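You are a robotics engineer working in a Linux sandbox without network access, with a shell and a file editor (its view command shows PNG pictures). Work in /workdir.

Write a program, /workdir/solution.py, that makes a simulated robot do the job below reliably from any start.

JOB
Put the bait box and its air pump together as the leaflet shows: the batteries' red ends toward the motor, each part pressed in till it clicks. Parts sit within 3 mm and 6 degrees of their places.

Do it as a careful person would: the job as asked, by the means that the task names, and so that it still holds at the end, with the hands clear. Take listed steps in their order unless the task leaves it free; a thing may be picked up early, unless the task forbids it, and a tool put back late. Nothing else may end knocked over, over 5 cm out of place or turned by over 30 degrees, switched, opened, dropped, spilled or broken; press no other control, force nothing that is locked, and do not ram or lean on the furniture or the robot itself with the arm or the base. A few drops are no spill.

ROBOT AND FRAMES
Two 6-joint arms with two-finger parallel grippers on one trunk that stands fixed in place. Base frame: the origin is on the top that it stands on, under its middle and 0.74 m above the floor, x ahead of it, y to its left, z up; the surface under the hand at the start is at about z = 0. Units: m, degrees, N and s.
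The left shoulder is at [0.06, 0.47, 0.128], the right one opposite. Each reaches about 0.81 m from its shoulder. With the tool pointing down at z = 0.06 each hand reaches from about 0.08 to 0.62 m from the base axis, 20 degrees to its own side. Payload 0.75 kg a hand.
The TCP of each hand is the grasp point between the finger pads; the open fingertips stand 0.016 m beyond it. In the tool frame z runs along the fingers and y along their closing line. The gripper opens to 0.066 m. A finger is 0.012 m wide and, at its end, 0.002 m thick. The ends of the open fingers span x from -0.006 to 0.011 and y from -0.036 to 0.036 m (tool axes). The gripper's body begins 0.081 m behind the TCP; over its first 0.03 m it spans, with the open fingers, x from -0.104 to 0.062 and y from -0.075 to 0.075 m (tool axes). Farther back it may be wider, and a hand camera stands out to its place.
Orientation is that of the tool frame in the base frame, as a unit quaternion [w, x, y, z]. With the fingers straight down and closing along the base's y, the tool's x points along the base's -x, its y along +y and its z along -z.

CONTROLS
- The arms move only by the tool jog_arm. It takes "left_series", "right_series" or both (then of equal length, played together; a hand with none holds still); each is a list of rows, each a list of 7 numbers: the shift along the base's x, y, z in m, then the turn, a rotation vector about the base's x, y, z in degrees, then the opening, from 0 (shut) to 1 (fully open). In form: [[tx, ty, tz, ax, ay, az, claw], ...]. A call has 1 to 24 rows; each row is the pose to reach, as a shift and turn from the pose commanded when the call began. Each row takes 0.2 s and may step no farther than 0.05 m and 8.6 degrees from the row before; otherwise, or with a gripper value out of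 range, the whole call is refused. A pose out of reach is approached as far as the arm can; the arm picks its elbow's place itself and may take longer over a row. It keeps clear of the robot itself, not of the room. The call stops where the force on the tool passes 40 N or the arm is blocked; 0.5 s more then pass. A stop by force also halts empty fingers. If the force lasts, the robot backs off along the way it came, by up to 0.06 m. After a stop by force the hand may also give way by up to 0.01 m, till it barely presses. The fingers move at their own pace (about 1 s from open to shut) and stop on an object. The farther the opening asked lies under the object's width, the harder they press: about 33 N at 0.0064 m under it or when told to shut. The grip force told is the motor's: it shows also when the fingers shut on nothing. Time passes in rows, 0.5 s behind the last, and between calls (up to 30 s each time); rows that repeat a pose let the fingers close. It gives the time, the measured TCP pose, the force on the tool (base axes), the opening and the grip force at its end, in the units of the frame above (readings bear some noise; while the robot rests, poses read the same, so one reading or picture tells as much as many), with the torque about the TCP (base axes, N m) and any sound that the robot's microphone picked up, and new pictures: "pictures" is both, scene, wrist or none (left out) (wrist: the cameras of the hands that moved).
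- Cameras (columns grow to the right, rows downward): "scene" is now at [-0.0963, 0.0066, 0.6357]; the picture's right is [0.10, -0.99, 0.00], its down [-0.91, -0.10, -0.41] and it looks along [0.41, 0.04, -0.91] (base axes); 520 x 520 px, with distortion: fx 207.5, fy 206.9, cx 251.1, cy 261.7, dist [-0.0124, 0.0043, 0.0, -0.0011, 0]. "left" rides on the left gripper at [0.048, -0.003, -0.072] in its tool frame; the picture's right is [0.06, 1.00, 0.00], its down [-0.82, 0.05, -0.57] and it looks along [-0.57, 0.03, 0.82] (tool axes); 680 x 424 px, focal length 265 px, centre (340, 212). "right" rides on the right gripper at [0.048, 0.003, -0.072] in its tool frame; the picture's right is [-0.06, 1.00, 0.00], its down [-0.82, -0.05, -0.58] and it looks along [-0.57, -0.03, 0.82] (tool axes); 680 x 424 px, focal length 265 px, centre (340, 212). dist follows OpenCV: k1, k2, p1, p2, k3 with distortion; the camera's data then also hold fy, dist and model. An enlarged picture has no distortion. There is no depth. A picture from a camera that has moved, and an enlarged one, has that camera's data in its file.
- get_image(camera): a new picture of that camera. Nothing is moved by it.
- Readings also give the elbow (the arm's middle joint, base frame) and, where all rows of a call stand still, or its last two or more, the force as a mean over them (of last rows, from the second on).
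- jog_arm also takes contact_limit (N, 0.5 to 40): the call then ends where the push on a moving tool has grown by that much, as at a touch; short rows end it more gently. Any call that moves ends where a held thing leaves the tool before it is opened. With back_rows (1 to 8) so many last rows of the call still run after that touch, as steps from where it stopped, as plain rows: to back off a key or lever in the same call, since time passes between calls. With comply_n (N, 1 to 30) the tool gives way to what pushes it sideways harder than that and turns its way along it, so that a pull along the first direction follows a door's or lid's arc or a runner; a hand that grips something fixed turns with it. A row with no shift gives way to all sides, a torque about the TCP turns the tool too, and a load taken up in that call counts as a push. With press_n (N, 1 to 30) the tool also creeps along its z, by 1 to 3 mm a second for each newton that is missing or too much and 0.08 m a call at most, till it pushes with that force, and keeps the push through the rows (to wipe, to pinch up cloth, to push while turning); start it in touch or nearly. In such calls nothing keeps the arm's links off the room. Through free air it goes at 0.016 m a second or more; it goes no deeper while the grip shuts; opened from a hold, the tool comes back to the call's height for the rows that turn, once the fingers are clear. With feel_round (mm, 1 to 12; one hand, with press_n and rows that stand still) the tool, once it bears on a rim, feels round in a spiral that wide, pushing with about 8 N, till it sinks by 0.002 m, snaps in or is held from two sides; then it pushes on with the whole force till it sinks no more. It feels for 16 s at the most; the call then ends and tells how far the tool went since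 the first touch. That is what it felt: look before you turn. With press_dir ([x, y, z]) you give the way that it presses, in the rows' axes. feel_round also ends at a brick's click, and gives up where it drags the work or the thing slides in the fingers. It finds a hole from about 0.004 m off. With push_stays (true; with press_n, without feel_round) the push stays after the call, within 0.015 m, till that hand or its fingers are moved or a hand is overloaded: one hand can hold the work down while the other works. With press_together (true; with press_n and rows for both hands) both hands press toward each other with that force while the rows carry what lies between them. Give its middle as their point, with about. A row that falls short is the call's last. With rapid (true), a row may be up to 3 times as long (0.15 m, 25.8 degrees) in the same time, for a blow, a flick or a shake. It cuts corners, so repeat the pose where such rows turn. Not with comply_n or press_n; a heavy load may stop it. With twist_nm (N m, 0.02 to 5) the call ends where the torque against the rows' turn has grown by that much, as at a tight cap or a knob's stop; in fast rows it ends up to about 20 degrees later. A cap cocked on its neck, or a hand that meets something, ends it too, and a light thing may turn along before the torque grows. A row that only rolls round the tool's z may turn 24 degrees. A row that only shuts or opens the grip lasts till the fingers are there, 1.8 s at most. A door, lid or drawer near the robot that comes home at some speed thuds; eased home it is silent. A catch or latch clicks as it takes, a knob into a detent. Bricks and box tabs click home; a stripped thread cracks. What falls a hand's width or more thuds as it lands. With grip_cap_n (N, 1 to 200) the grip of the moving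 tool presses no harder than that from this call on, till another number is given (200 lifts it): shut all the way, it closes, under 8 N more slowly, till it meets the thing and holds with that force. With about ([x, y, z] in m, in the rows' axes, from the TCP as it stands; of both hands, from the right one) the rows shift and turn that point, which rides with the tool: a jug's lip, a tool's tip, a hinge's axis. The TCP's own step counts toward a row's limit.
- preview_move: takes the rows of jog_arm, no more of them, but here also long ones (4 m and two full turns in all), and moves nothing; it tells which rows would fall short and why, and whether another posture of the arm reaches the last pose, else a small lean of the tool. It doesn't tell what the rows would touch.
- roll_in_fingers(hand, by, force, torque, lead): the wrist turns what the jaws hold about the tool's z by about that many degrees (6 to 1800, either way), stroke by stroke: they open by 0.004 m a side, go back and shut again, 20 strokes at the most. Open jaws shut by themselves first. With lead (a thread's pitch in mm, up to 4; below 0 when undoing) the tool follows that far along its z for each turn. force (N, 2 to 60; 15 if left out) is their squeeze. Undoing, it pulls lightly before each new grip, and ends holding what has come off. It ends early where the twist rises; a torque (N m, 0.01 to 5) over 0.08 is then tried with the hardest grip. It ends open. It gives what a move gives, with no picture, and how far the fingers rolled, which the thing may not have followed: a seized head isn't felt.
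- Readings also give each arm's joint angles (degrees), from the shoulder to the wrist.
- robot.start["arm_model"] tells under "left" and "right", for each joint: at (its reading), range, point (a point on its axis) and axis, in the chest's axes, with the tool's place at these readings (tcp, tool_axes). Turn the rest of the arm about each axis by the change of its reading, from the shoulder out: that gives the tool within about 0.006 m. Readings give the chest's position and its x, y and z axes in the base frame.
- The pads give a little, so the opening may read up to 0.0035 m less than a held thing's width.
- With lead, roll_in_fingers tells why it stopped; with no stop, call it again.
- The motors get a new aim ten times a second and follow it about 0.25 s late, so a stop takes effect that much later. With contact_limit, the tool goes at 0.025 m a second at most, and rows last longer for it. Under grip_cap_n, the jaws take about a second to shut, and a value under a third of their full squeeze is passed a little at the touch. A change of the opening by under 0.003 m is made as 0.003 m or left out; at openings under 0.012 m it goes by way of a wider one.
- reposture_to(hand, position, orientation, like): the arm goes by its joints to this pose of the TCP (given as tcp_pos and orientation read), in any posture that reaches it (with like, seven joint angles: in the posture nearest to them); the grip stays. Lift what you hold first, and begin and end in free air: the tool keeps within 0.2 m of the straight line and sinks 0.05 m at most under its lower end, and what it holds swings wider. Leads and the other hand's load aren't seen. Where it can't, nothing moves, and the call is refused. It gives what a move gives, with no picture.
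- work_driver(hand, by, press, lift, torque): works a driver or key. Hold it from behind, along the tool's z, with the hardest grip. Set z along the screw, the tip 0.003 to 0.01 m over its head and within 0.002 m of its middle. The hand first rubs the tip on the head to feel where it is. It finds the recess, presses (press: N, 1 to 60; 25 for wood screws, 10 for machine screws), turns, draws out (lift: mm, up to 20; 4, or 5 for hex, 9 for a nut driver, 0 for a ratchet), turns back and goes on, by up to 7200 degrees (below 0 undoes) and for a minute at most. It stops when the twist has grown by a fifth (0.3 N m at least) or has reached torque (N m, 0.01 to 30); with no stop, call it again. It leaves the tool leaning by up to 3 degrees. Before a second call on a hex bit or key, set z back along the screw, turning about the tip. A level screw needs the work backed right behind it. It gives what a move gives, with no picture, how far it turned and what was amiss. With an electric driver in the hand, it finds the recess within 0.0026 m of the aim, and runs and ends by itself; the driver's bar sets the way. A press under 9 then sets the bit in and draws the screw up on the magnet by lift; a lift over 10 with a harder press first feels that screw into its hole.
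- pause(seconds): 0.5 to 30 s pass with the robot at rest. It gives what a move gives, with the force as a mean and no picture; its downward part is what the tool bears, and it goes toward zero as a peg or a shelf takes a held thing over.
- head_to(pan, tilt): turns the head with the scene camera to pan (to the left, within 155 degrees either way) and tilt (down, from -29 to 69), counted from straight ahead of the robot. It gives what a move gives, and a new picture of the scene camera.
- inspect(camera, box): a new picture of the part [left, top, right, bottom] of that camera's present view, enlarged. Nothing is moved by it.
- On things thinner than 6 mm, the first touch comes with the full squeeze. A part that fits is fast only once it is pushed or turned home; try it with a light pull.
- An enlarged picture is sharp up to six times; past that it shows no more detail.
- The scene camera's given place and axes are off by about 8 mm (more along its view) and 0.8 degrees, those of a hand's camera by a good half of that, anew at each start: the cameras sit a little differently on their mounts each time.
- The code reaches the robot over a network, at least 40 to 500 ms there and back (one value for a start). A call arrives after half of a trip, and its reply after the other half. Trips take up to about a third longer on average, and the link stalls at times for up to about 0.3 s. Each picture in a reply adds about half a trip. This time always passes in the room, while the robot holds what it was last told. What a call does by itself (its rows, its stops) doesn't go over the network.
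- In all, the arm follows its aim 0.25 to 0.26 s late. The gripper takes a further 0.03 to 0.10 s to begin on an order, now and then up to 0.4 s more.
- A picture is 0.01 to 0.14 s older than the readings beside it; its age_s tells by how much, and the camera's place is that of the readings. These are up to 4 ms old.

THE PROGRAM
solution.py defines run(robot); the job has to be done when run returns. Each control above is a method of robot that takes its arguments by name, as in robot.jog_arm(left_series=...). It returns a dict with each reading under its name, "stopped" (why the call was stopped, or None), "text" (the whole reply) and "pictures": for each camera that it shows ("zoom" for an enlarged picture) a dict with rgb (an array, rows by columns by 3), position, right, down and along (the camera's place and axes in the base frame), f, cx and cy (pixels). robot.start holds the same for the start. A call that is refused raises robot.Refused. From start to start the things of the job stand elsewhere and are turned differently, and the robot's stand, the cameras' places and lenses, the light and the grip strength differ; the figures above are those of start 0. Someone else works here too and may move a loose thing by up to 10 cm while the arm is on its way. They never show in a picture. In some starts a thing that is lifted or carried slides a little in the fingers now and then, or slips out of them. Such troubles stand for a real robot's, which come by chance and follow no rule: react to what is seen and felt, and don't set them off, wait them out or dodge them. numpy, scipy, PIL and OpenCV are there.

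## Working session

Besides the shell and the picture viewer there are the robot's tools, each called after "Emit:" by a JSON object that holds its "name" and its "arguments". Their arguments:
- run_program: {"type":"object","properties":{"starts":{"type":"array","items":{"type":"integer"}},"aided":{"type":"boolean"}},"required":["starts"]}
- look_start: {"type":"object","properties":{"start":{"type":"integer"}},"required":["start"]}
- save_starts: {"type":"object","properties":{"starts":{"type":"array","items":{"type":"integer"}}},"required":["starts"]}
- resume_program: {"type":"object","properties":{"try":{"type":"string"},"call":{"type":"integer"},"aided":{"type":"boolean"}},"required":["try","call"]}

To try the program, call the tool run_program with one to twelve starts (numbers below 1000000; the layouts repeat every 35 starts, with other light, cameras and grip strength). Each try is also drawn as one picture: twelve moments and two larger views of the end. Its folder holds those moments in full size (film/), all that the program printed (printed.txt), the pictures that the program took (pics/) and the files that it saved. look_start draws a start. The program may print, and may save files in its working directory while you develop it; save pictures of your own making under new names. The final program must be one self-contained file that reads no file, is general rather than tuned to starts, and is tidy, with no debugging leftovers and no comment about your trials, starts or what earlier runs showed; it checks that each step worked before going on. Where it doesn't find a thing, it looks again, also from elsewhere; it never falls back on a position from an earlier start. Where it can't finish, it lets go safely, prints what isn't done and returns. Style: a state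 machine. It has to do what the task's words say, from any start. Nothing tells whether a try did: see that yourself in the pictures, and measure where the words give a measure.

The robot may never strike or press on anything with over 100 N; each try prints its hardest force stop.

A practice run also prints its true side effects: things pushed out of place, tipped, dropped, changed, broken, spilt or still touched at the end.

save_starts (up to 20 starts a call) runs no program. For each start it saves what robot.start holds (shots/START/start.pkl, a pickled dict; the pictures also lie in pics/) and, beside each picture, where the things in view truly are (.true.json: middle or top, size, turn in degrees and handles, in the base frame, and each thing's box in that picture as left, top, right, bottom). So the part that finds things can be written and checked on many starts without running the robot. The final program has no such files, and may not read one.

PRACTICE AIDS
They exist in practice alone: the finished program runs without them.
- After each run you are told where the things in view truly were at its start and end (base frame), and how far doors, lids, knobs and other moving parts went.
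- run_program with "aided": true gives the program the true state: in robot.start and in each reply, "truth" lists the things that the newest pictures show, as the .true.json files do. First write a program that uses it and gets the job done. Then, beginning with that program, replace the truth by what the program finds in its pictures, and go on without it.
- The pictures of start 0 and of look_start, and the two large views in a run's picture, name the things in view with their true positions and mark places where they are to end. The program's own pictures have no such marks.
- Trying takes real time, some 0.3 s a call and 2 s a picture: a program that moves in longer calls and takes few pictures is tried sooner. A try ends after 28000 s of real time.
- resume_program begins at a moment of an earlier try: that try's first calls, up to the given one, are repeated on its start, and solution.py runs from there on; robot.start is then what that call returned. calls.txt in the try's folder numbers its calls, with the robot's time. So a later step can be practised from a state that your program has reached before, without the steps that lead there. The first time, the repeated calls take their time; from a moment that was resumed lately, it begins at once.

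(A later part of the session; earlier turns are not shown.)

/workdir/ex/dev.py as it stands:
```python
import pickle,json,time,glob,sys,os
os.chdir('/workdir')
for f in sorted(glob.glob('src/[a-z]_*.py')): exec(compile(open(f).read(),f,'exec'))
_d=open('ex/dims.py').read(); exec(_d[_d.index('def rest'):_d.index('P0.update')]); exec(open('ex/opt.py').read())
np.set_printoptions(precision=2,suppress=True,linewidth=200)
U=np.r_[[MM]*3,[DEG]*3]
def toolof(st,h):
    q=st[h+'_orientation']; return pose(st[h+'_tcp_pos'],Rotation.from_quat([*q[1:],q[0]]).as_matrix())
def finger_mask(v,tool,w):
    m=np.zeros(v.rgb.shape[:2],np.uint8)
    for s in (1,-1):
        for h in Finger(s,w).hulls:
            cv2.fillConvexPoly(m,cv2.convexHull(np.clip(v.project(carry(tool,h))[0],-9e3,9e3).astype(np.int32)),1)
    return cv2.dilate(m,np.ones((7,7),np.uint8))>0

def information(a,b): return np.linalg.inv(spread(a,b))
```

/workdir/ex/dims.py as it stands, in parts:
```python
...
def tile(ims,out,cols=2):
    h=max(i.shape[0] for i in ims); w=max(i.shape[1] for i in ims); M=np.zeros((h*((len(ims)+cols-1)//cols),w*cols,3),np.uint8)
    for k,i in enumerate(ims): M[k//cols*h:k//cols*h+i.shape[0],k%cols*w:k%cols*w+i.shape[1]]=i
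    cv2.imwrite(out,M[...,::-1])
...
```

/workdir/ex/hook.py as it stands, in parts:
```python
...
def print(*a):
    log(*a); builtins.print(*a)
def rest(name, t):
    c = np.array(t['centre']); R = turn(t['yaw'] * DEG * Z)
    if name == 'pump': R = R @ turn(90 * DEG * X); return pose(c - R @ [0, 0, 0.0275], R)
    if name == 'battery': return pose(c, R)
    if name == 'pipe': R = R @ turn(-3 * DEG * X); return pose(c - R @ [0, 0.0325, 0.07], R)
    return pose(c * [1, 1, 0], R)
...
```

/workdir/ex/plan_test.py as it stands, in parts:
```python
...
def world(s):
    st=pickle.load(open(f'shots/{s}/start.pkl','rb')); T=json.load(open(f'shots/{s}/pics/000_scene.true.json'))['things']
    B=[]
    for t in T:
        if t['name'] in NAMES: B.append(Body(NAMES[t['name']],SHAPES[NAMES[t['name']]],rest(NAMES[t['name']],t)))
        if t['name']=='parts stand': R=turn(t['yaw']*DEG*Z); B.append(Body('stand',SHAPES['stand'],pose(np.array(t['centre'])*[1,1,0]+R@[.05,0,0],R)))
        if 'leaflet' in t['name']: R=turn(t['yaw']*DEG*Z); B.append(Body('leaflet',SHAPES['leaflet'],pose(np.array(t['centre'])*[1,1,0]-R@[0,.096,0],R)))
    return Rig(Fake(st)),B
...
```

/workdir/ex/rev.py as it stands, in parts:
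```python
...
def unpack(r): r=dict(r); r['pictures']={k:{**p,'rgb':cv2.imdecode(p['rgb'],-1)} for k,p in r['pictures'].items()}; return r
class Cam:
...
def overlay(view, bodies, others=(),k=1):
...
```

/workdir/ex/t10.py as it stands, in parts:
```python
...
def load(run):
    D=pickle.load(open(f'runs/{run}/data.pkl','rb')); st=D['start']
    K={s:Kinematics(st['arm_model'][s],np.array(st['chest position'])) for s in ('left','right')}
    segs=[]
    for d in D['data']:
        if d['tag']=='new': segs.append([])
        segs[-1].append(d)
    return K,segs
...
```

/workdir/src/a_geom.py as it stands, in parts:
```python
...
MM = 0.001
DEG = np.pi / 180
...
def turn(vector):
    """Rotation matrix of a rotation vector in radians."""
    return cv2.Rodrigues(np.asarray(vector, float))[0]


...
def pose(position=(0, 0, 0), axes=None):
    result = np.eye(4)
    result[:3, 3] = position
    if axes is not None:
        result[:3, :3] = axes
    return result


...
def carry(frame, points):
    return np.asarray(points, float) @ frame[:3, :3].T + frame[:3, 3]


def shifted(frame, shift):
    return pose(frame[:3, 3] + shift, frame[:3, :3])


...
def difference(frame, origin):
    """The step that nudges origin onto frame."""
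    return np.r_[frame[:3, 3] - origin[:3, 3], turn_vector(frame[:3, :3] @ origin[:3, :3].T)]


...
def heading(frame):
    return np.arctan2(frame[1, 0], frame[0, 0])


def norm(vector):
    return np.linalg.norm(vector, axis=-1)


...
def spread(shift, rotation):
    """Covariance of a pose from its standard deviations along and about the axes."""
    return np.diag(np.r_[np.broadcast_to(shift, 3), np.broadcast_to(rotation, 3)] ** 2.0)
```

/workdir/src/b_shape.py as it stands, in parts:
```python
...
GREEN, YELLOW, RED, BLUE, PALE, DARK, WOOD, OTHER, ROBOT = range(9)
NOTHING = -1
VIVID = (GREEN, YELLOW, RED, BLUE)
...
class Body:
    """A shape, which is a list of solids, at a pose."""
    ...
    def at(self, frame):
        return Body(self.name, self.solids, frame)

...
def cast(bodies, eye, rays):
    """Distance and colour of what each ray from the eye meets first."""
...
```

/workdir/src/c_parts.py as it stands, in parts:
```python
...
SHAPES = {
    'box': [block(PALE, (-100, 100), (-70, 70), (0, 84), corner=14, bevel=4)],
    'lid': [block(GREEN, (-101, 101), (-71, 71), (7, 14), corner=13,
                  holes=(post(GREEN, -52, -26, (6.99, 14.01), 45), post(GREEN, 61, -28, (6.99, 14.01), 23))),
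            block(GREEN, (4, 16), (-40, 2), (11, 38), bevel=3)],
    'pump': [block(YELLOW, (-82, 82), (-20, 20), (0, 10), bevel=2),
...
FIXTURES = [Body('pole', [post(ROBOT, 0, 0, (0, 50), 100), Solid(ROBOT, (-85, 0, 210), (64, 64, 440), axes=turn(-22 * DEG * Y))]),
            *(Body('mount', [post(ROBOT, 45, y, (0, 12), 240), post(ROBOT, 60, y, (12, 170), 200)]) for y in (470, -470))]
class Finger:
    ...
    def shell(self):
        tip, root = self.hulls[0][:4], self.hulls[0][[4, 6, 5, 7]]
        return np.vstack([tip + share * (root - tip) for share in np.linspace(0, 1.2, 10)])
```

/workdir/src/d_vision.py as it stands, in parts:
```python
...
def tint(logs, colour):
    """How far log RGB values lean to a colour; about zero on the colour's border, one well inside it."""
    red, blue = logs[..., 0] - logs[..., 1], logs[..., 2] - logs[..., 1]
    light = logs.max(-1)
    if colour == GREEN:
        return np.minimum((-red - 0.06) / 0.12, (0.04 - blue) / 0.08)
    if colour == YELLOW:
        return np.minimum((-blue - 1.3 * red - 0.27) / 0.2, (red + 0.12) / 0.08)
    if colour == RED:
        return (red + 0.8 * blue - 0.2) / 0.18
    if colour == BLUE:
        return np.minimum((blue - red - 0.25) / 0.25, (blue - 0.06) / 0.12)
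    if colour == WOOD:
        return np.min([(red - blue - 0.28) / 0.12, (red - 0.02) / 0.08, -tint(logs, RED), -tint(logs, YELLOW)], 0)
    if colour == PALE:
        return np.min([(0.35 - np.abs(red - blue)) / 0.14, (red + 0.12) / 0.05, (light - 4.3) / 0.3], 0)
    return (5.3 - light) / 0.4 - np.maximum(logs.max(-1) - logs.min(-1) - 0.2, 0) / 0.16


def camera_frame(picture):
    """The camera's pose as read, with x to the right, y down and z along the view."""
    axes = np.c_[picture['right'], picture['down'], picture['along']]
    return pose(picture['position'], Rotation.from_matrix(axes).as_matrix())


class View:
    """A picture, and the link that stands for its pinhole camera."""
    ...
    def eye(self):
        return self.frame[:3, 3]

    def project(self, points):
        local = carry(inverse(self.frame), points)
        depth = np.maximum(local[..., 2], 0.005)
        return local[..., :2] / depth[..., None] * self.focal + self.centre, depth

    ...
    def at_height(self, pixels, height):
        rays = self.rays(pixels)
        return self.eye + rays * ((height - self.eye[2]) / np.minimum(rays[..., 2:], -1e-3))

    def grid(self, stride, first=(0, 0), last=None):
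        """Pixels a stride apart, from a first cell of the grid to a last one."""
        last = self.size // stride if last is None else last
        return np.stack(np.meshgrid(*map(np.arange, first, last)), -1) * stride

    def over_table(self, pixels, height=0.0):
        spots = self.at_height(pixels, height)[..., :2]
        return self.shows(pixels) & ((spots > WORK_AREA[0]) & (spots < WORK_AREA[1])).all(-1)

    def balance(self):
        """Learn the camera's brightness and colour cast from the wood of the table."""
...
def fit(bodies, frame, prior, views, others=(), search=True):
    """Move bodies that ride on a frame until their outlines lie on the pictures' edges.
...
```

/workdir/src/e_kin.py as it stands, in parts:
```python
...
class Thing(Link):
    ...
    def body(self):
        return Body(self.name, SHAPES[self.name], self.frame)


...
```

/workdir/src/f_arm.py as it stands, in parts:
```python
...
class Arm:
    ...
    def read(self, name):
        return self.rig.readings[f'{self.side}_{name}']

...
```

View /workdir/v/a.png

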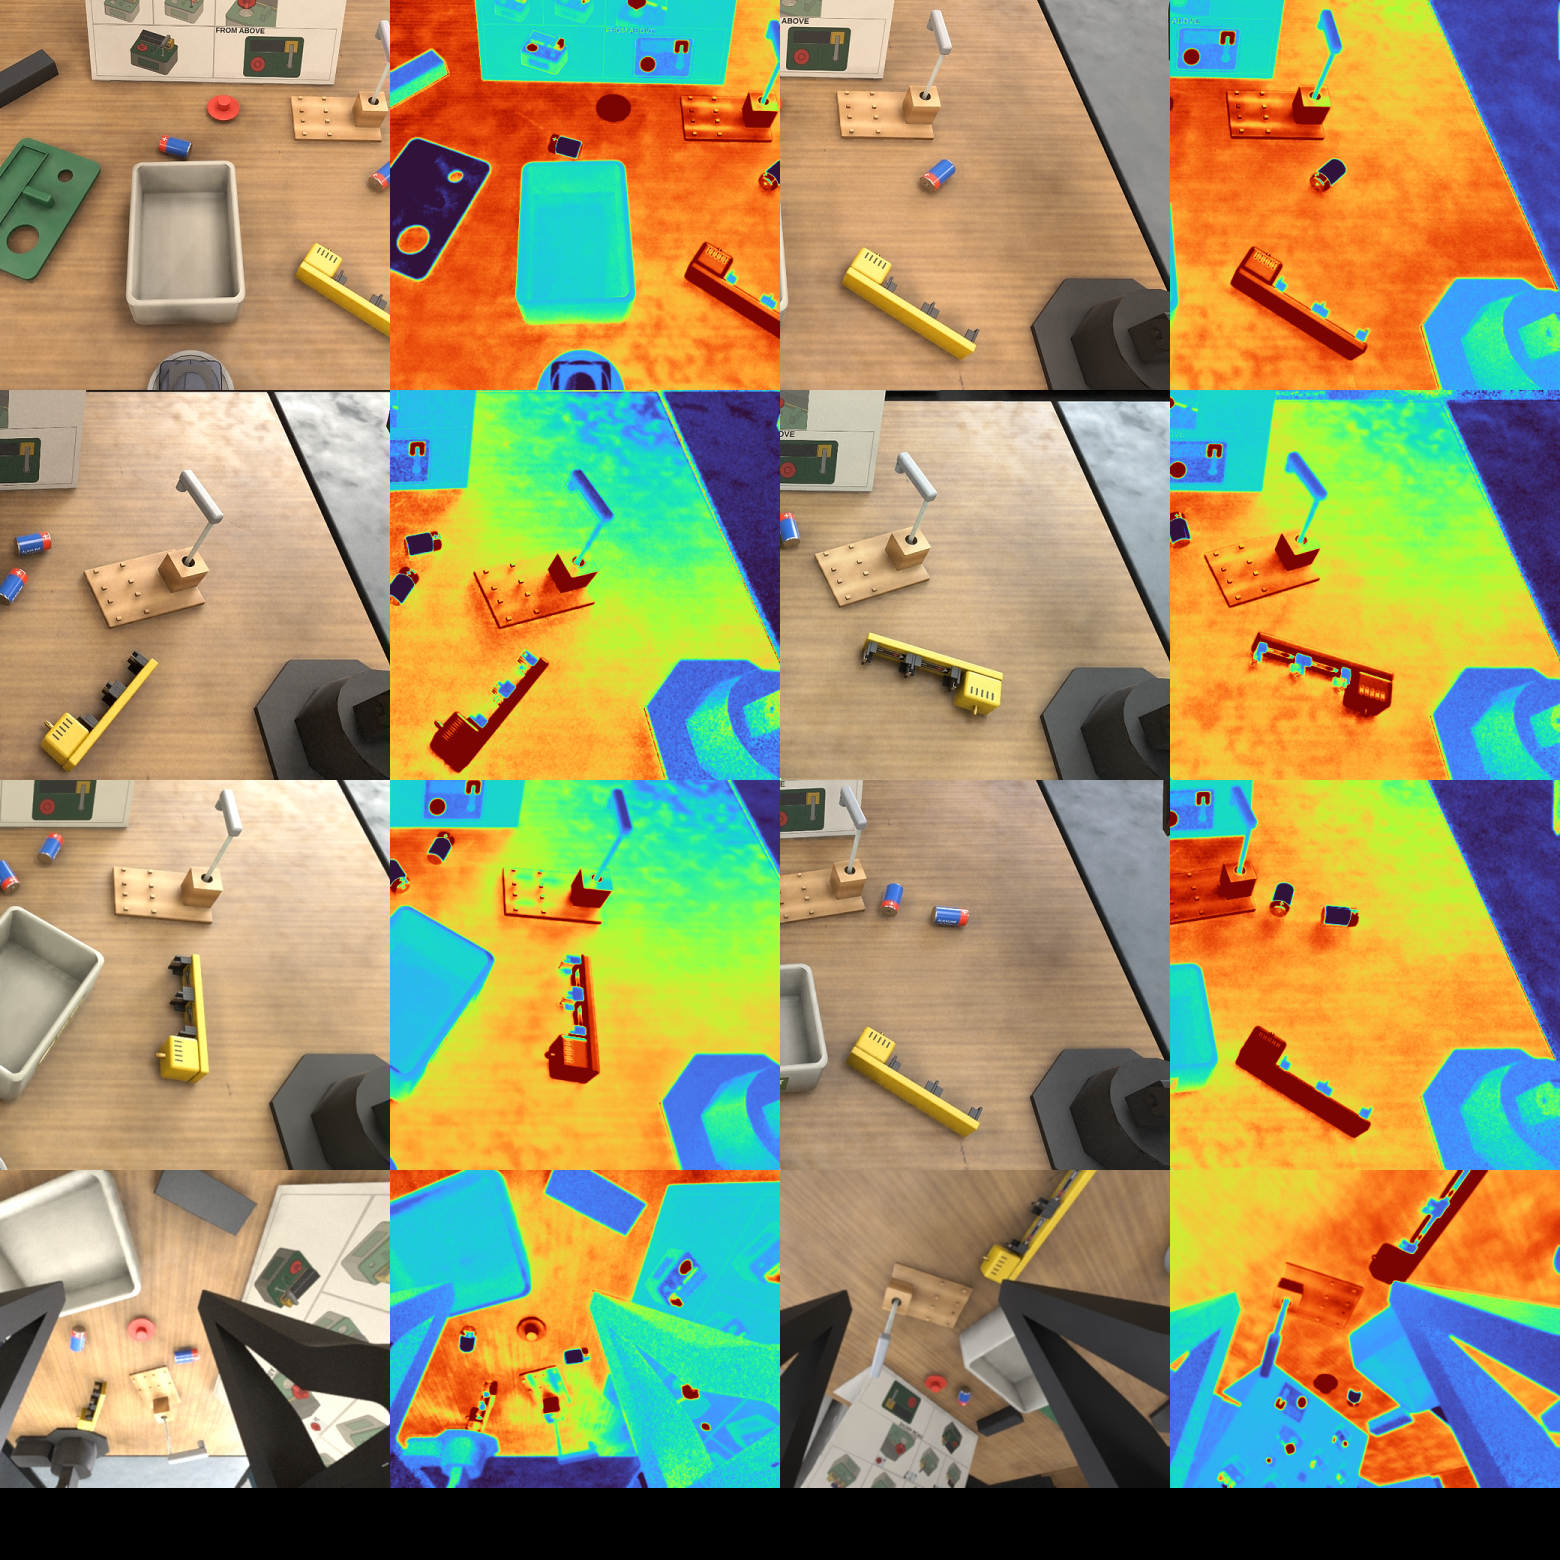

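```bash
cd /workdir && cat > src/h_find.py <<'E'


# ---------------------------------------------------------------- finding things by colour and shape

LEVELS = {PALE: (0.6, 1.2, 1.8), DARK: (1.2,)}


def bulk(body):
    return max(body.solids, key=lambda solid: solid.half.prod())


class Search:
    """Looks for a group of bodies in a view by sliding drawings of it over the patches of its main colour.

    The bodies are given in the frame of the first; the rests are the poses it may have, but for its place on the table.
    """

    def __init__(self, view, bodies, rests, others):
        self.view, self.bodies, self.rests, self.others = view, bodies, rests, others
        self.main = bulk(bodies[0])
        self.height = carry(rests[0], self.main.frame[:3, 3])[2]
        self.stride = int(np.clip(np.median(self.main.half) * view.focal / max(view.eye[2], 0.15) / 14, 2, 6))
        self.pixels = view.grid(self.stride)
        self.logs = view.logs[self.pixels[..., 1], self.pixels[..., 0]]
        self.free = self.unexplained()

    def unexplained(self):
        """Where in the picture no known thing could hide the bodies or be taken for them."""
        view, key = self.view, self.main.colour
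        rays = view.rays(self.pixels)
        depth, colour = (a.reshape(rays.shape[:2]) for a in cast([*self.others, *view.robot], view.eye, rays.reshape(-1, 3)))
        above = view.eye[2] + np.minimum(depth, 9) * rays[..., 2] > self.height + self.main.half.min()
        taken = np.isin(colour, [key, ROBOT] if key in VIVID else [PALE, DARK, ROBOT]) | (above & (colour != NOTHING))
        return view.over_table(self.pixels, self.height * (key in VIVID)) & ~cv2.dilate(np.uint8(taken), None).astype(bool)

    def maps(self, level):
        """For each telling colour of the bodies: 1 where it shows, -1 where it doesn't, 0 where that is unknown."""
        levels = {solid.colour: 0 for body in self.bodies for solid in body.solids if solid.colour in VIVID}
        levels[self.main.colour] = level
        return {colour: np.float32(np.sign(tint(self.logs, colour) - least) * self.free) for colour, least in levels.items()}

    def patches(self, shown):
        """The middles and the bounds of the largest patches."""
        closed = cv2.morphologyEx(np.uint8(shown > 0), cv2.MORPH_CLOSE, None)
        stats, middles = (table[1:] for table in cv2.connectedComponentsWithStats(closed)[2:])
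        depths = self.view.project(self.view.at_height(middles * self.stride, self.height))[1]
        areas = stats[:, 4] * (self.stride * depths / self.view.focal) ** 2
        return [(middles[k] * self.stride, (stats[k, :2], stats[k, :2] + stats[k, 2:4])) for k in np.argsort(-areas)[:4]
                if areas[k] > 0.8 * np.sort(self.main.half)[1:].prod() and stats[k, 4] > 20]

    def slide(self, frame, pixel, maps, bounds):
        """Draw the bodies at a pixel and slide the drawing over a patch; gives the best score and its pixel."""
        bodies = [body.at(self.placed(frame, pixel) @ body.frame) for body in self.bodies]
        outline = self.view.project(np.vstack([body.shell(1) for body in bodies]))[0] / self.stride
        first, last = np.floor(outline.min(0)).astype(int) - 4, np.ceil(outline.max(0)).astype(int) + 5
        if (last - first).max() > 250:
            return -1, pixel
        rays = self.view.rays(self.view.grid(self.stride, first, last))
        drawn = cast(bodies, self.view.eye, rays.reshape(-1, 3))[1].reshape(rays.shape[:2])
        ring = cv2.dilate(np.uint8(drawn == self.main.colour), None, iterations=3) & (drawn == NOTHING)
        corner, end, scores = bounds[0] - (last - first), bounds[1] + (last - first), 0
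        for colour, shown in maps.items():
            weights = (drawn == colour) / (np.isin(drawn, list(maps)).sum() + 1)
            weights -= (colour == self.main.colour) * ring / (ring.sum() + 1)
            part = cv2.warpAffine(shown, np.c_[np.eye(2), -corner], tuple(map(int, end - corner)))
            scores = scores + cv2.matchTemplate(part, np.float32(weights), cv2.TM_CCORR) / 2
        _, score, _, place = cv2.minMaxLoc(scores)
        return score, pixel + (corner + place - first) * self.stride

    def placed(self, frame, pixel):
        centre = carry(frame, self.main.frame[:3, 3])
        return shifted(frame, self.view.at_height(pixel, centre[2]) - centre)

    def sightings(self):
        """The likeliest poses with their scores, best first."""
        trials = [(0, rest, middle, maps, bounds) for maps in map(self.maps, LEVELS.get(self.main.colour, (0,)))
                  for middle, bounds in self.patches(maps[self.main.colour]) for rest in self.rests]
        for count in (40, 12, 6):
            slid = [(self.slide(*trial[1:]), trial) for trial in trials]
            trials = [(score, rest, pixel, maps, bounds) for (score, pixel), (_, rest, _, maps, bounds) in slid]
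            trials = sorted(trials, key=lambda trial: -trial[0])[:count]
        return [(score, self.placed(rest, pixel)) for score, rest, pixel, _, _ in trials]

    def best(self, doubt, share):
        """The pose whose outline fits best within the doubt, or None if too small a share of it fits."""
        best, merit, ranked = None, 0, self.sightings()
        for score, frame in ranked:
            if score > max(0.65 * share, ranked[0][0] - 0.12):
                first, *riders = [body.at(frame @ body.frame) for body in self.bodies]
                result = fit([first], frame, np.linalg.inv(doubt), [self.view], self.others + riders)
                if result.share > share and result.length > 0.08 and result.share + score > merit:
                    best, merit = result.frame, result.share + score
        return best
E
python3 - <<'E'
s=open('/workdir/src/d_vision.py').read()
s=s.replace("    return (5.3 - light) / 0.4 - np.maximum(logs.max(-1) - logs.min(-1) - 0.2, 0) / 0.16","    return (5.3 - light) / 0.4 - np.maximum(light - logs.min(-1) - 0.2, 0) / 0.16 - np.maximum(-red - 0.1, 0) / 0.1")
open('/workdir/src/d_vision.py','w').write(s)
E
cat > ex/t17.py <<'E'
exec(open('/workdir/ex/rev.py').read())
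DOUBT=spread((6*MM,6*MM,8*MM),(1*DEG,1*DEG,8*DEG))
def turned(rests,yaws=range(0,360,15)): return [pose(axes=turn(y*DEG*Z))@r for r in rests for y in yaws]
R={'pump':turned([pose(0.02*Z,turn(90*DEG*X)),pose(),pose(0.02*Z,turn(-90*DEG*X))]),'battery':turned([pose(.013*Z)]),'pipe':turned([pose(.0088*Z,turn(-3*DEG*X))]),
 'box':turned([pose()],range(0,180,15)),'cover':turned([pose()],range(0,180,15)),'lid':turned([pose()]),'plug':[pose()],'leaflet':turned([pose()],range(-120,-59,6))}
_s=Search.sightings
def sg(self): r=_s(self); self.rk=r; return r
Search.sightings=sg
for s in map(int,sys.argv[1:]):
    st,tape=pickle.load(open(f'runs/015_start{s}/tape.pkl','rb')); tape=[unpack(r) for c,r in tape]
    T=[(NAMES[t['name']],rest(NAMES[t['name']],t)) for t in tape[0]['truth'] if t['name'] in NAMES]
    views=[]; cam=None
    for r in tape[:4]:
        p=list(r['pictures'].values())[0]; cam=cam or Cam(camera_frame(p)); views.append(View(p,cam))
        if len(views)==1: views[0].balance()
    todo='leaflet box lid pump cover plug battery battery pipe'.split(); B=[]; out=[]; t0=time.time()
    for k,v in enumerate(views):
        for name in list(todo):
            if (k==0) != (name=='leaflet'): continue
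            b=[Body(name,SHAPES[name])]; t1=time.time()
            S=Search(v,b,R[name],B+FIXTURES); f=S.best(DOUBT,0.35 if name=='leaflet' else .7); rk=S.rk
            if f is not None:
                todo.remove(name); B.append(b[0].at(f))
                d=min([difference(f,F)/U for n,F in T if n==name] or [np.r_[f[:3,3]/MM,0,0,heading(f)/DEG]],key=lambda d:norm(d[:3]))
                out.append('%s@%d %.2f %s'%(name,k,rk[0][0],np.round(d[[0,1,2,5]]).astype(int)))
            elif rk and rk[0][0]>.2: out.append('(%s@%d %.2f)'%(name,k,rk[0][0]))
    print(s,'MISSING',todo,'%.1fs'%(time.time()-t0)); print('   ','; '.join(out),flush=True)
    tile([overlay(v,B,FIXTURES) for v in views],f'v/d{s}.png',4)
E
export OMP_NUM_THREADS=1; (python3 ex/t17.py 0 1 2 3 4 5 > /tmp/a.txt 2>&1 & python3 ex/t17.py 6 7 8 9 10 11 > /tmp/b.txt 2>&1; wait); cat /tmp/a.txt /tmp/b.txt
```

```text
0 MISSING [] 4.0s
    leaflet@0 0.37 [510 -26  -5 -92]; box@1 0.92 [ -1   8  -4 180]; lid@1 0.56 [-3  8 -3  0]; pump@1 0.58 [-2  7 -6  0]; cover@1 0.68 [ -1   7  -4 180]; plug@1 0.95 [  -1    8   -8 -121]; battery@1 0.89 [-4  7 -2 -1]; pipe@1 0.47 [-8 11 -2 -1]; battery@3 0.87 [-5  8 -5  1]
1 MISSING ['leaflet'] 5.6s
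    (leaflet@0 0.34); box@1 0.77 [4 8 8 0]; (lid@1 0.30); pump@1 0.87 [4 8 4 0]; (cover@1 0.46); plug@1 0.89 [   7    7   -6 -103]; battery@1 0.92 [6 7 2 0]; battery@1 0.92 [5 7 4 0]; (pipe@1 0.48); lid@2 0.84 [ 4 10  5  0]; cover@2 0.93 [ 7 11  2 -1]; (pipe@2 0.50); pipe@3 0.84 [8 5 2 0]
2 MISSING ['leaflet'] 4.2s
    (leaflet@0 0.34); box@1 0.87 [   3    3   14 -179]; (lid@1 0.29); pump@1 0.48 [ 4  3 12  0]; (cover@1 0.52); plug@1 0.89 [11 10  2 70]; battery@1 0.91 [12  4  3  0]; battery@1 0.85 [17 -1 -2  1]; pipe@1 0.85 [17 -4 -1  1]; lid@2 0.83 [ 0  4 15  1]; cover@2 0.92 [ 9 11  5  0]
3 MISSING [] 3.1s
    leaflet@0 0.38 [459  -4  -4 -91]; box@1 0.94 [-1 -4 -5  0]; cover@1 0.80 [ -1  -4  -8 179]; plug@1 0.98 [  0  -4 -10 -77]; battery@1 0.93 [-3 -3 -4  0]; battery@1 0.81 [-8 -5  0  0]; pipe@1 0.82 [-6 -3 -4 -1]; lid@2 0.90 [-1 -4 -7  0]; pump@3 0.64 [-3 -5 -7  0]
4 MISSING ['leaflet'] 5.2s
    (leaflet@0 0.40); box@1 0.73 [ 4  3 -6  1]; (lid@1 0.39); pump@1 0.64 [ 4  1 -4  1]; cover@1 0.86 [  -2    4   -3 -179]; plug@1 0.90 [  3   8  -6 170]; battery@1 0.91 [ 2  3 -2  1]; (pipe@1 0.49); lid@2 0.82 [-2  1 -5  1]; (pipe@2 0.41); battery@3 0.89 [ 8  0 -6  1]; pipe@3 0.86 [ 6  3 -4  1]
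5 MISSING [] 3.3s
    leaflet@0 0.27 [548 -50  12 -94]; box@1 0.87 [8 8 8 0]; lid@1 0.66 [6 7 2 1]; pump@1 0.86 [8 5 4 0]; cover@1 0.72 [11 14  2  1]; plug@1 0.92 [ 8 10  2 15]; battery@1 0.87 [12  4  2  0]; battery@1 0.69 [18  7 -1  0]; (pipe@1 0.21); pipe@3 0.89 [19  1  0  1]
6 MISSING [] 3.7s
    leaflet@0 0.32 [541  45 -16 -89]; box@1 0.80 [-15   4 -13   0]; (lid@1 0.44); pump@1 0.62 [-13   2 -10   1]; plug@1 0.95 [-19   4 -14 -85]; battery@1 0.82 [-17   2  -4   1]; battery@1 0.82 [-30   3  -3   1]; pipe@1 0.74 [-22   8  -6   0]; lid@2 0.91 [-19   2 -10   1]; cover@2 0.85 [-21   5 -15   0]
7 MISSING [] 3.4s
    leaflet@0 0.32 [557  42   5 -90]; box@1 0.87 [  1   0   3 180]; (lid@1 0.40); pump@1 0.71 [0 0 1 0]; cover@1 0.81 [  2   2   0 180]; plug@1 0.94 [  9   0  -6 -76]; battery@1 0.91 [3 1 0 0]; battery@1 0.87 [0 1 0 0]; pipe@1 0.81 [ 2 -1  1  0]; lid@2 0.88 [0 1 2 0]
8 MISSING ['leaflet'] 4.0s
    (leaflet@0 0.28); box@1 0.82 [ 0 -9  9 -1]; lid@1 0.66 [ 2 -9  5 -1]; cover@1 0.78 [  7 -10   3 179]; plug@1 0.88 [  7 -10   1  83]; battery@1 0.89 [  7 -15   1   0]; battery@1 0.85 [  8 -13  -2   0]; (pipe@1 0.51); (pipe@2 0.51); pump@3 0.74 [ -3 -11   7  -1]; pipe@3 0.63 [ -1 -14   7  -1]
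9 MISSING ['leaflet'] 4.3s
    (leaflet@0 0.33); box@1 0.89 [-4 -1 -9  0]; (lid@1 0.29); pump@1 0.78 [-3 -2 -9  0]; cover@1 0.90 [ -3   1 -13   1]; plug@1 0.93 [  -7   -1  -11 -175]; battery@1 0.84 [-10   3  -1   0]; (pipe@1 0.52); lid@2 0.83 [ -8   2 -14   1]; (pipe@2 0.52); battery@3 0.88 [-3  2 -2 -1]; pipe@3 0.79 [-5  2 -5  1]
10 MISSING ['leaflet', 'pipe'] 5.7s
    (leaflet@0 0.36); box@1 0.87 [   8    1  -14 -179]; lid@1 0.87 [  8   3 -15   0]; pump@1 0.59 [ 10   0 -14   1]; cover@1 0.85 [   3    2  -12 -179]; (plug@1 0.30); battery@1 0.81 [ 2  6 -5  0]; (pipe@1 0.59); plug@2 0.96 [   4    2  -13 -164]; (pipe@2 0.44); battery@3 0.76 [ 3  9 -2  4]; (pipe@3 0.57)
11 MISSING ['leaflet'] 4.5s
    (leaflet@0 0.38); box@1 0.89 [   1    7    2 -179]; cover@1 0.83 [ 0 11  1  1]; plug@1 0.58 [  0  11   1 121]; battery@1 0.79 [ 3  6 -2  1]; battery@1 0.79 [0 9 3 1]; (pipe@1 0.53); lid@2 0.89 [-3 13  4  1]; (pipe@2 0.49); pump@3 0.67 [ 8  6 -6  0]; pipe@3 0.66 [ 14   4 -11   1]
```

```bash
cd /workdir && cat > ex/t21.py <<'E'
src=open('/workdir/ex/t17.py').read(); exec(src[:src.index('for s in map')])
ims=[]
for s in range(12):
    st,tape=pickle.load(open(f'runs/015_start{s}/tape.pkl','rb')); r=unpack(tape[0][1]); p=r['pictures']['scene']; v=View(p,Cam(camera_frame(p))); v.balance()
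    T=[t for t in json.load(open(f'shots/{s}/pics/000_scene.true.json'))['things'] if 'leaflet' in t['name']][0]
    Rr=turn(T['yaw']*DEG*Z); F=pose(np.array(T['centre'])*[1,1,0]-Rr@[0,.096,0],Rr)
    b=Body('leaflet',SHAPES['leaflet']); S=Search(v,[b],R['leaflet'],FIXTURES); rk=S.sightings()
    fits=[fit([b.at(f)],f,np.linalg.inv(DOUBT),[v],FIXTURES) for sc,f in rk]
    print(s,F[:2,3]/MM,T['yaw'],S.stride,' | '.join('%.2f %s %.2f %s'%(sc,(difference(f,F)/U)[[0,1,5]].round(),r.share,(difference(r.frame,F)/U)[[0,1,5]].round()) for (sc,f),r in list(zip(rk,fits))[:3]))
    ims.append(overlay(v,[b.at(fits[0].frame)],FIXTURES,2)[200:600,300:750])
tile(ims,'v/a.png',4)
E
python3 ex/t21.py
```

```text
Traceback (most recent call last):
  File "/workdir/ex/t21.py", line 5, in <module>
    T=[t for t in json.load(open(f'shots/{s}/pics/000_scene.true.json'))['things'] if 'leaflet' in t['name']][0]
      ~~~~~~~~~~~~~~~~~~~~~~~~~~~~~~~~~~~~~~~~~~~~~~~~~~~~~~~~~~~~~~~~~~~~~~~~~~~~~~~~~~~~~~~~~~~~~~~~~~~~~~~^^^
IndexError: list index out of range
```

View /workdir/v/a.png

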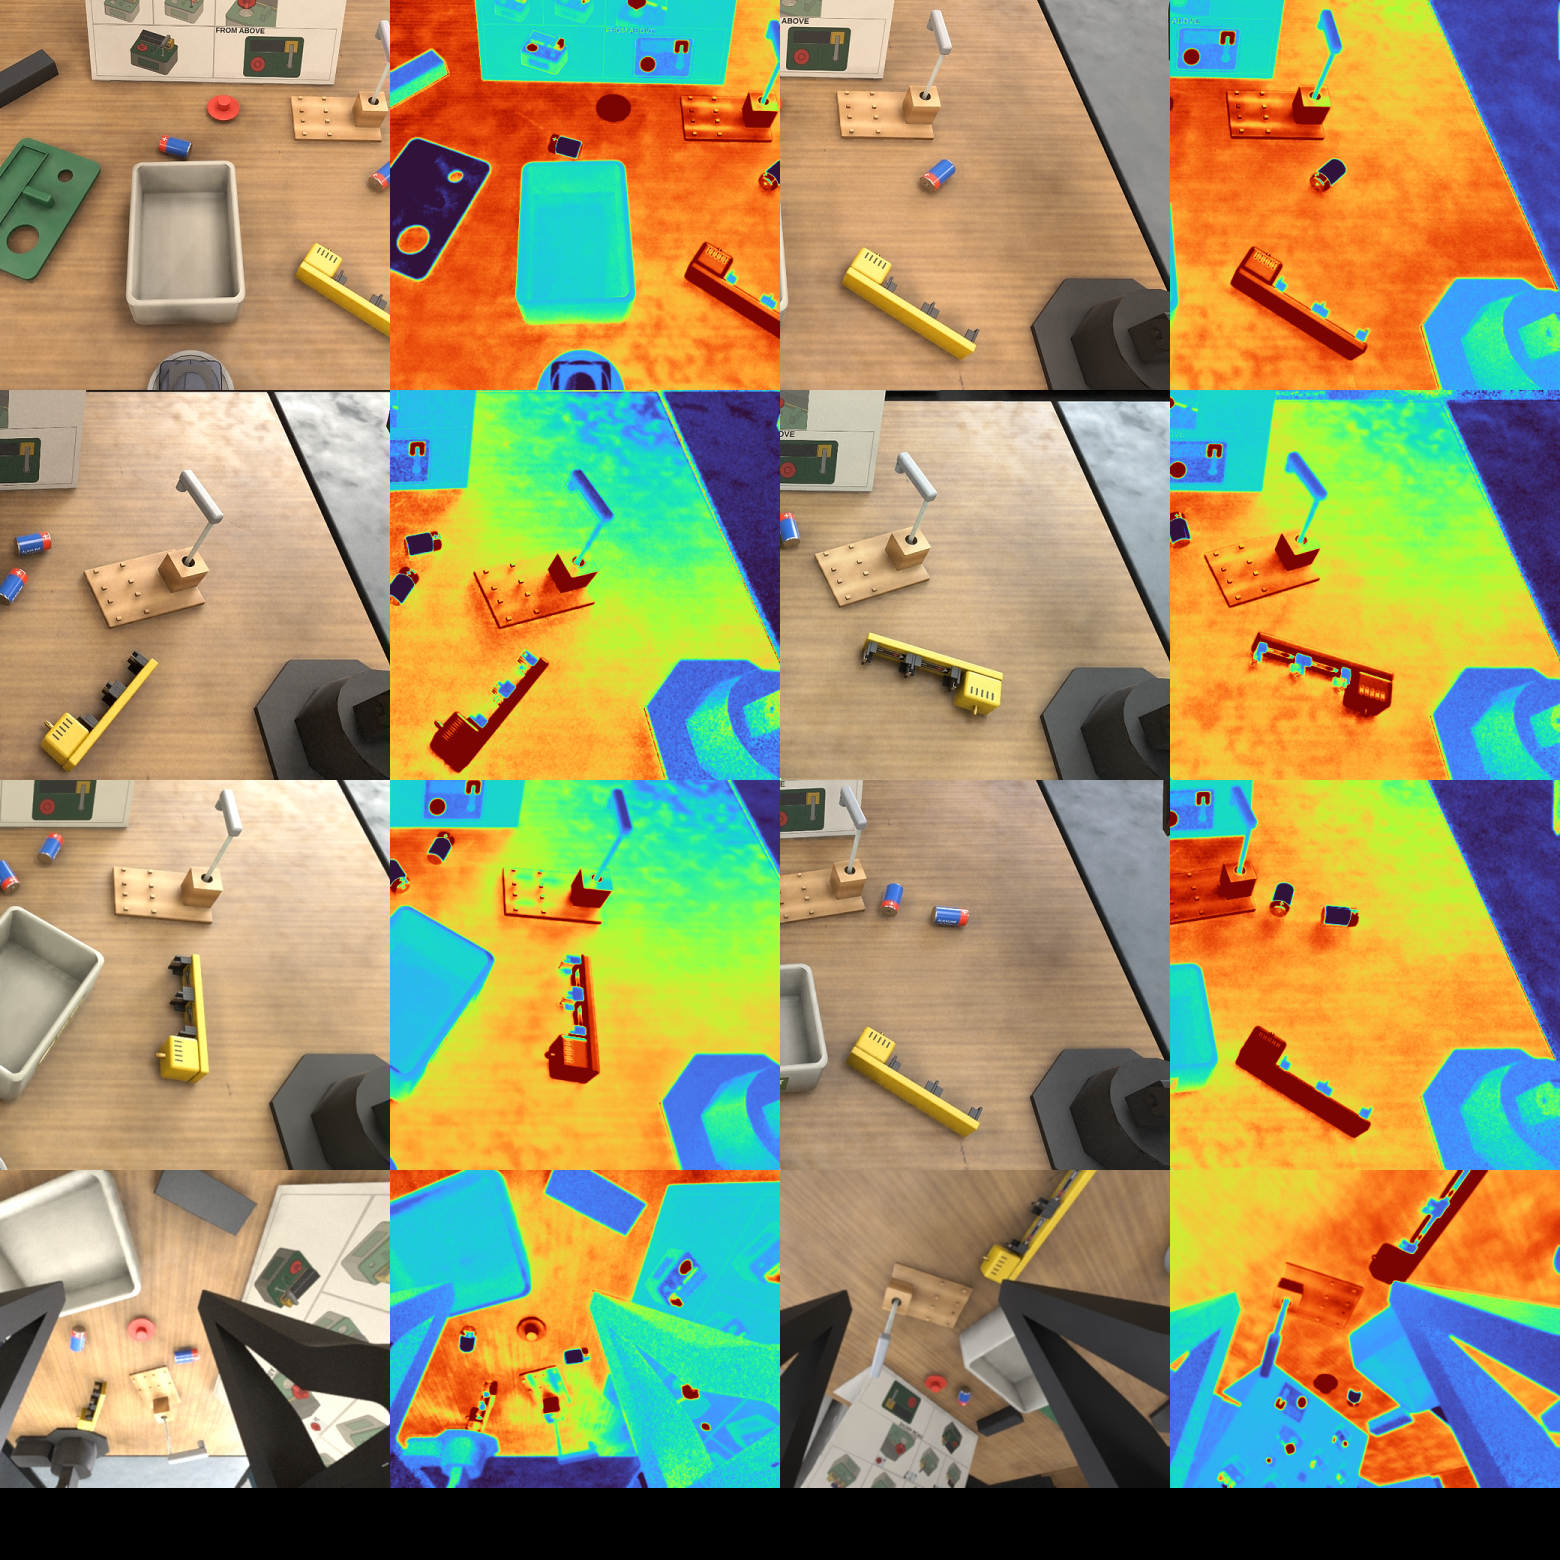

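```bash
cd /workdir && grep -l leaflet shots/*/pics/*.true.json | head -30; cat > ex/t21.py <<'E'
src=open('/workdir/ex/t17.py').read(); exec(src[:src.index('for s in map')])
ims=[]
for s in range(12):
    st,tape=pickle.load(open(f'runs/015_start{s}/tape.pkl','rb')); r=unpack(tape[0][1]); p=r['pictures']['scene']; v=View(p,Cam(camera_frame(p))); v.balance()
    F=pose()
    b=Body('leaflet',SHAPES['leaflet']); S=Search(v,[b],R['leaflet'],FIXTURES); rk=S.sightings()
    fits=[fit([b.at(f)],f,np.linalg.inv(DOUBT),[v],FIXTURES) for sc,f in rk]
    print(s,S.stride,' | '.join('%.2f %s %.2f %s'%(sc,(difference(f,F)/U)[[0,1,5]].round(),r.share,(difference(r.frame,F)/U)[[0,1,5]].round()) for (sc,f),r in list(zip(rk,fits))[:3]))
    ims.append(overlay(v,[b.at(fits[0].frame)],FIXTURES,2)[200:520,300:750])
tile(ims,'v/a.png',4)
E
python3 ex/t21.py
```

```text
shots/1/pics/000_left.true.json
shots/1/pics/000_right.true.json
shots/1/pics/000_scene.true.json
shots/10/pics/000_left.true.json
shots/10/pics/000_right.true.json
shots/10/pics/000_scene.true.json
shots/12/pics/000_left.true.json
shots/12/pics/000_right.true.json
shots/12/pics/000_scene.true.json
shots/13/pics/000_left.true.json
shots/13/pics/000_right.true.json
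shots/13/pics/000_scene.true.json
shots/14/pics/000_left.true.json
shots/14/pics/000_right.true.json
shots/14/pics/000_scene.true.json
shots/18/pics/000_left.true.json
shots/18/pics/000_right.true.json
shots/18/pics/000_scene.true.json
shots/2/pics/000_left.true.json
shots/2/pics/000_right.true.json
shots/2/pics/000_scene.true.json
shots/21/pics/000_left.true.json
shots/21/pics/000_right.true.json
shots/21/pics/000_scene.true.json
shots/22/pics/000_left.true.json
shots/22/pics/000_right.true.json
shots/22/pics/000_scene.true.json
shots/24/pics/000_left.true.json
shots/24/pics/000_right.true.json
shots/24/pics/000_scene.true.json
0 3 0.37 [499. -33. -90.] 0.54 [510. -26. -92.] | 0.36 [482. -40. -84.] 0.54 [510. -26. -92.] | 0.36 [ 484.   -7. -102.] 0.54 [509. -26. -92.]
1 3 0.34 [ 246. -385.  -78.] 0.28 [ 250. -397.  -89.] | 0.33 [261. -40. -60.] 0.14 [277. -53. -46.] | 0.33 [ 245. -386.  -84.] 0.27 [ 246. -389.  -91.]
2 3 0.34 [121.  41. -96.] 0.07 [127.  36. -93.] | 0.34 [144.  79. -90.] 0.08 [160.  86. -82.] | 0.34 [147.  19. -90.] 0.13 [168.  18. -90.]
3 4 0.38 [460.  -0. -90.] 0.52 [459.  -4. -91.] | 0.37 [442.   7. -96.] 0.52 [458.  -4. -91.] | 0.36 [442.  -8. -84.] 0.52 [458.  -4. -91.]
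4 3 0.40 [310. -89. -60.] 0.24 [295. -98. -65.] | 0.39 [329. -87. -60.] 0.26 [330. -73. -49.] | 0.37 [295. -90. -66.] 0.25 [292. -99. -66.]
5 4 0.27 [553. -58. -90.] 0.50 [548. -50. -94.] | 0.27 [554. -51. -96.] 0.50 [548. -50. -94.] | 0.25 [554. -66. -84.] 0.50 [548. -50. -94.]
6 4 0.32 [532.  47. -90.] 0.53 [541.  45. -89.] | 0.32 [278.  24. -90.] 0.20 [ 272.   18. -106.] | 0.31 [514.  54. -96.] 0.52 [540.  46. -90.]
7 4 0.32 [ 130.   23. -102.] 0.10 [ 120.    9. -116.] | 0.31 [138.  60. -96.] 0.06 [142.  85. -91.] | 0.31 [138.  52. -90.] 0.05 [141.  51. -86.]
8 4 0.28 [ 371. -338. -114.] 0.12 [ 370. -341.  -98.] | 0.28 [ 369. -345. -108.] 0.12 [ 369. -340.  -98.] | 0.28 [ 375. -320. -120.] 0.09 [ 365. -330. -123.]
9 3 0.33 [  53.   28. -114.] 0.07 [  64.   18. -128.] | 0.33 [ 100.   43. -114.] 0.18 [ 109.   39. -107.] | 0.33 [113. -26. -84.] 0.10 [111. -28. -96.]
10 4 0.36 [ 95. -27. -60.] 0.07 [ 93. -28. -55.] | 0.35 [101. -29. -66.] 0.07 [ 97. -28. -56.] | 0.34 [ 98.   4. -72.] 0.11 [108.  30. -73.]
11 3 0.38 [ 92.  24. -66.] 0.06 [100.  33. -60.] | 0.37 [ 89.  48. -72.] 0.03 [110.  50. -81.] | 0.37 [ 96.  47. -78.] 0.08 [100.  43. -99.]
```

```bash
cd /workdir && python3 - <<'E'
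s=open('src/h_find.py').read()
a=s.index("        corner, end, scores ="); b=s.index("        _, score, _, place")
s=s[:a]+'''        corner, end = bounds[0] - (last - first), bounds[1] + (last - first)

        def overlap(image, drawing):
            part = cv2.warpAffine(np.float32(image), np.c_[np.eye(2), -corner], tuple(map(int, end - corner)))
            return cv2.matchTemplate(part, np.float32(drawing), cv2.TM_CCORR)

        def mean(total, drawing):
            return total / np.maximum(overlap(self.free, drawing), drawing.sum() / 2 + 1)

        within = sum(overlap(shown, drawn == colour) for colour, shown in maps.items())
        scores = (mean(within, np.isin(drawn, list(maps))) - mean(overlap(maps[self.main.colour], ring), ring)) / 2
'''+s[b:]
open('src/h_find.py','w').write(s)
E
export OMP_NUM_THREADS=1; (python3 ex/t17.py 0 1 2 3 4 5 > /tmp/a.txt 2>&1 & python3 ex/t17.py 6 7 8 9 10 11 > /tmp/b.txt 2>&1; wait); cat /tmp/a.txt /tmp/b.txt
```

```text
0 MISSING [] 3.8s
    leaflet@0 0.74 [510 -26  -5 -92]; box@1 0.92 [ -1   8  -4 180]; lid@1 0.80 [-3  7 -2  0]; pump@1 0.73 [-2  7 -6  0]; cover@1 0.92 [ -1   7  -5 180]; plug@1 0.95 [  -1    8   -8 -121]; battery@1 0.92 [-4  7 -2 -1]; pipe@1 0.79 [-8 11 -2 -1]; battery@3 0.88 [-5  8 -5  1]
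1 MISSING [] 5.1s
    leaflet@0 0.59 [444  25   9 -87]; box@1 0.86 [5 8 8 0]; lid@1 0.61 [2 8 9 0]; pump@1 0.88 [4 8 4 0]; cover@1 0.65 [ 349 -650    1   58]; plug@1 0.89 [   7    7   -6 -103]; battery@1 0.93 [6 7 2 0]; battery@1 0.93 [5 7 4 0]; (pipe@1 0.43); (pipe@2 0.40); pipe@3 0.82 [8 5 2 0]
2 MISSING [] 4.7s
    leaflet@0 0.56 [553  35  15 -88]; box@1 0.87 [   3    3   14 -179]; lid@1 0.57 [4 6 9 1]; pump@1 0.69 [ 4  3 12  0]; cover@1 0.54 [15 13  0  1]; plug@1 0.89 [11 10  2 70]; battery@1 0.92 [12  4  3  0]; battery@1 0.85 [17 -1 -2  1]; pipe@1 0.85 [17 -4 -1  1]
3 MISSING [] 5.5s
    leaflet@0 0.74 [459  -4  -4 -91]; box@1 0.94 [-1 -4 -5  0]; cover@1 0.89 [ -1  -4  -8 179]; plug@1 0.98 [  0  -4 -10 -77]; battery@1 0.93 [-3 -3 -4  0]; battery@1 0.81 [-8 -5  0  0]; pipe@1 0.83 [-6 -3 -4 -1]; lid@2 0.90 [-1 -4 -7  0]; pump@3 0.64 [-3 -5 -7  0]
4 MISSING [] 5.2s
    leaflet@0 0.64 [489 -11  -1 -89]; box@1 0.86 [ 4  3 -7  1]; lid@1 0.79 [-4  1 -2  1]; pump@1 0.64 [ 4  1 -4  1]; cover@1 0.86 [  -2    4   -3 -179]; plug@1 0.90 [  3   8  -6 170]; battery@1 0.92 [ 2  3 -2  1]; battery@3 0.89 [ 8  0 -6  1]; pipe@3 0.86 [ 6  3 -4  1]
5 MISSING [] 4.9s
    leaflet@0 0.58 [548 -50  13 -94]; box@1 0.87 [8 8 8 0]; lid@1 0.93 [6 7 2 1]; pump@1 0.90 [8 5 4 0]; cover@1 0.77 [12 14  2  1]; plug@1 0.92 [ 8  9  2 15]; battery@1 0.91 [12  4  2  0]; battery@1 0.91 [18  7 -1  0]; (pipe@1 0.41); pipe@3 0.89 [19  1  0  1]
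6 MISSING [] 4.1s
    leaflet@0 0.64 [541  45 -16 -89]; box@1 0.80 [-15   4 -13   0]; lid@1 0.86 [-21   1  -7   1]; pump@1 0.80 [-45 -41  -3   0]; plug@1 0.95 [-19   4 -14 -85]; battery@1 0.85 [-30   3  -3   1]; battery@1 0.76 [-17   2  -4   1]; pipe@1 0.79 [-22   8  -6   0]; cover@2 0.85 [-21   5 -16   0]
7 MISSING [] 3.1s
    leaflet@0 0.57 [557  42   6 -91]; box@1 0.87 [  1   0   3 180]; lid@1 0.80 [ 2  3 -1 -2]; pump@1 0.71 [0 0 1 0]; cover@1 0.83 [  2   2   0 180]; plug@1 0.95 [  9   0  -6 -76]; battery@1 0.91 [3 1 0 0]; battery@1 0.87 [0 1 0 0]; pipe@1 0.87 [ 2 -1  1  0]
8 MISSING ['leaflet'] 7.6s
    (leaflet@0 0.56); box@1 0.82 [ 0 -9  9 -1]; lid@1 0.81 [ 2 -9  5 -1]; cover@1 0.78 [  7 -10   3 179]; plug@1 0.88 [  7 -10   1  83]; battery@1 0.89 [  7 -15   1   0]; battery@1 0.85 [  8 -13  -2   0]; (pipe@1 0.60); (pipe@2 0.67); pump@3 0.74 [ -3 -11   7  -1]; pipe@3 0.63 [ -1 -14   7  -1]
9 MISSING [] 4.7s
    leaflet@0 0.64 [549  41  -6 -89]; box@1 0.89 [-4 -1 -9  0]; lid@1 0.56 [ -25   -4    2 -180]; pump@1 0.78 [-3 -2 -9  0]; cover@1 0.90 [ -3   1 -13   1]; plug@1 0.94 [  -7   -1  -11 -175]; battery@1 0.84 [-10   3  -1   0]; battery@3 0.88 [-3  2 -2 -1]; pipe@3 0.80 [-5  2 -5  1]
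10 MISSING [] 4.3s
    leaflet@0 0.62 [550   2 -11 -87]; box@1 0.87 [   8    1  -14 -179]; lid@1 0.89 [  8   3 -15   0]; pump@1 0.79 [ 10   0 -14   1]; cover@1 0.85 [   2    2  -11 -179]; battery@1 0.81 [ 2  6 -5  0]; pipe@1 0.69 [-3  6 -3  1]; plug@2 0.97 [   4    2  -13 -164]; battery@3 0.77 [ 3  9 -2  4]
11 MISSING [] 6.2s
    leaflet@0 0.59 [541  76   4 -86]; box@1 0.89 [   1    7    2 -179]; cover@1 0.89 [ 0 11  1  1]; plug@1 0.92 [  1  11   0 121]; battery@1 0.79 [ 3  6 -2  1]; battery@1 0.79 [0 9 3 1]; lid@2 0.89 [-3 13  4  1]; pump@3 0.67 [ 8  6 -6  0]; pipe@3 0.66 [ 14   4 -11   1]
```

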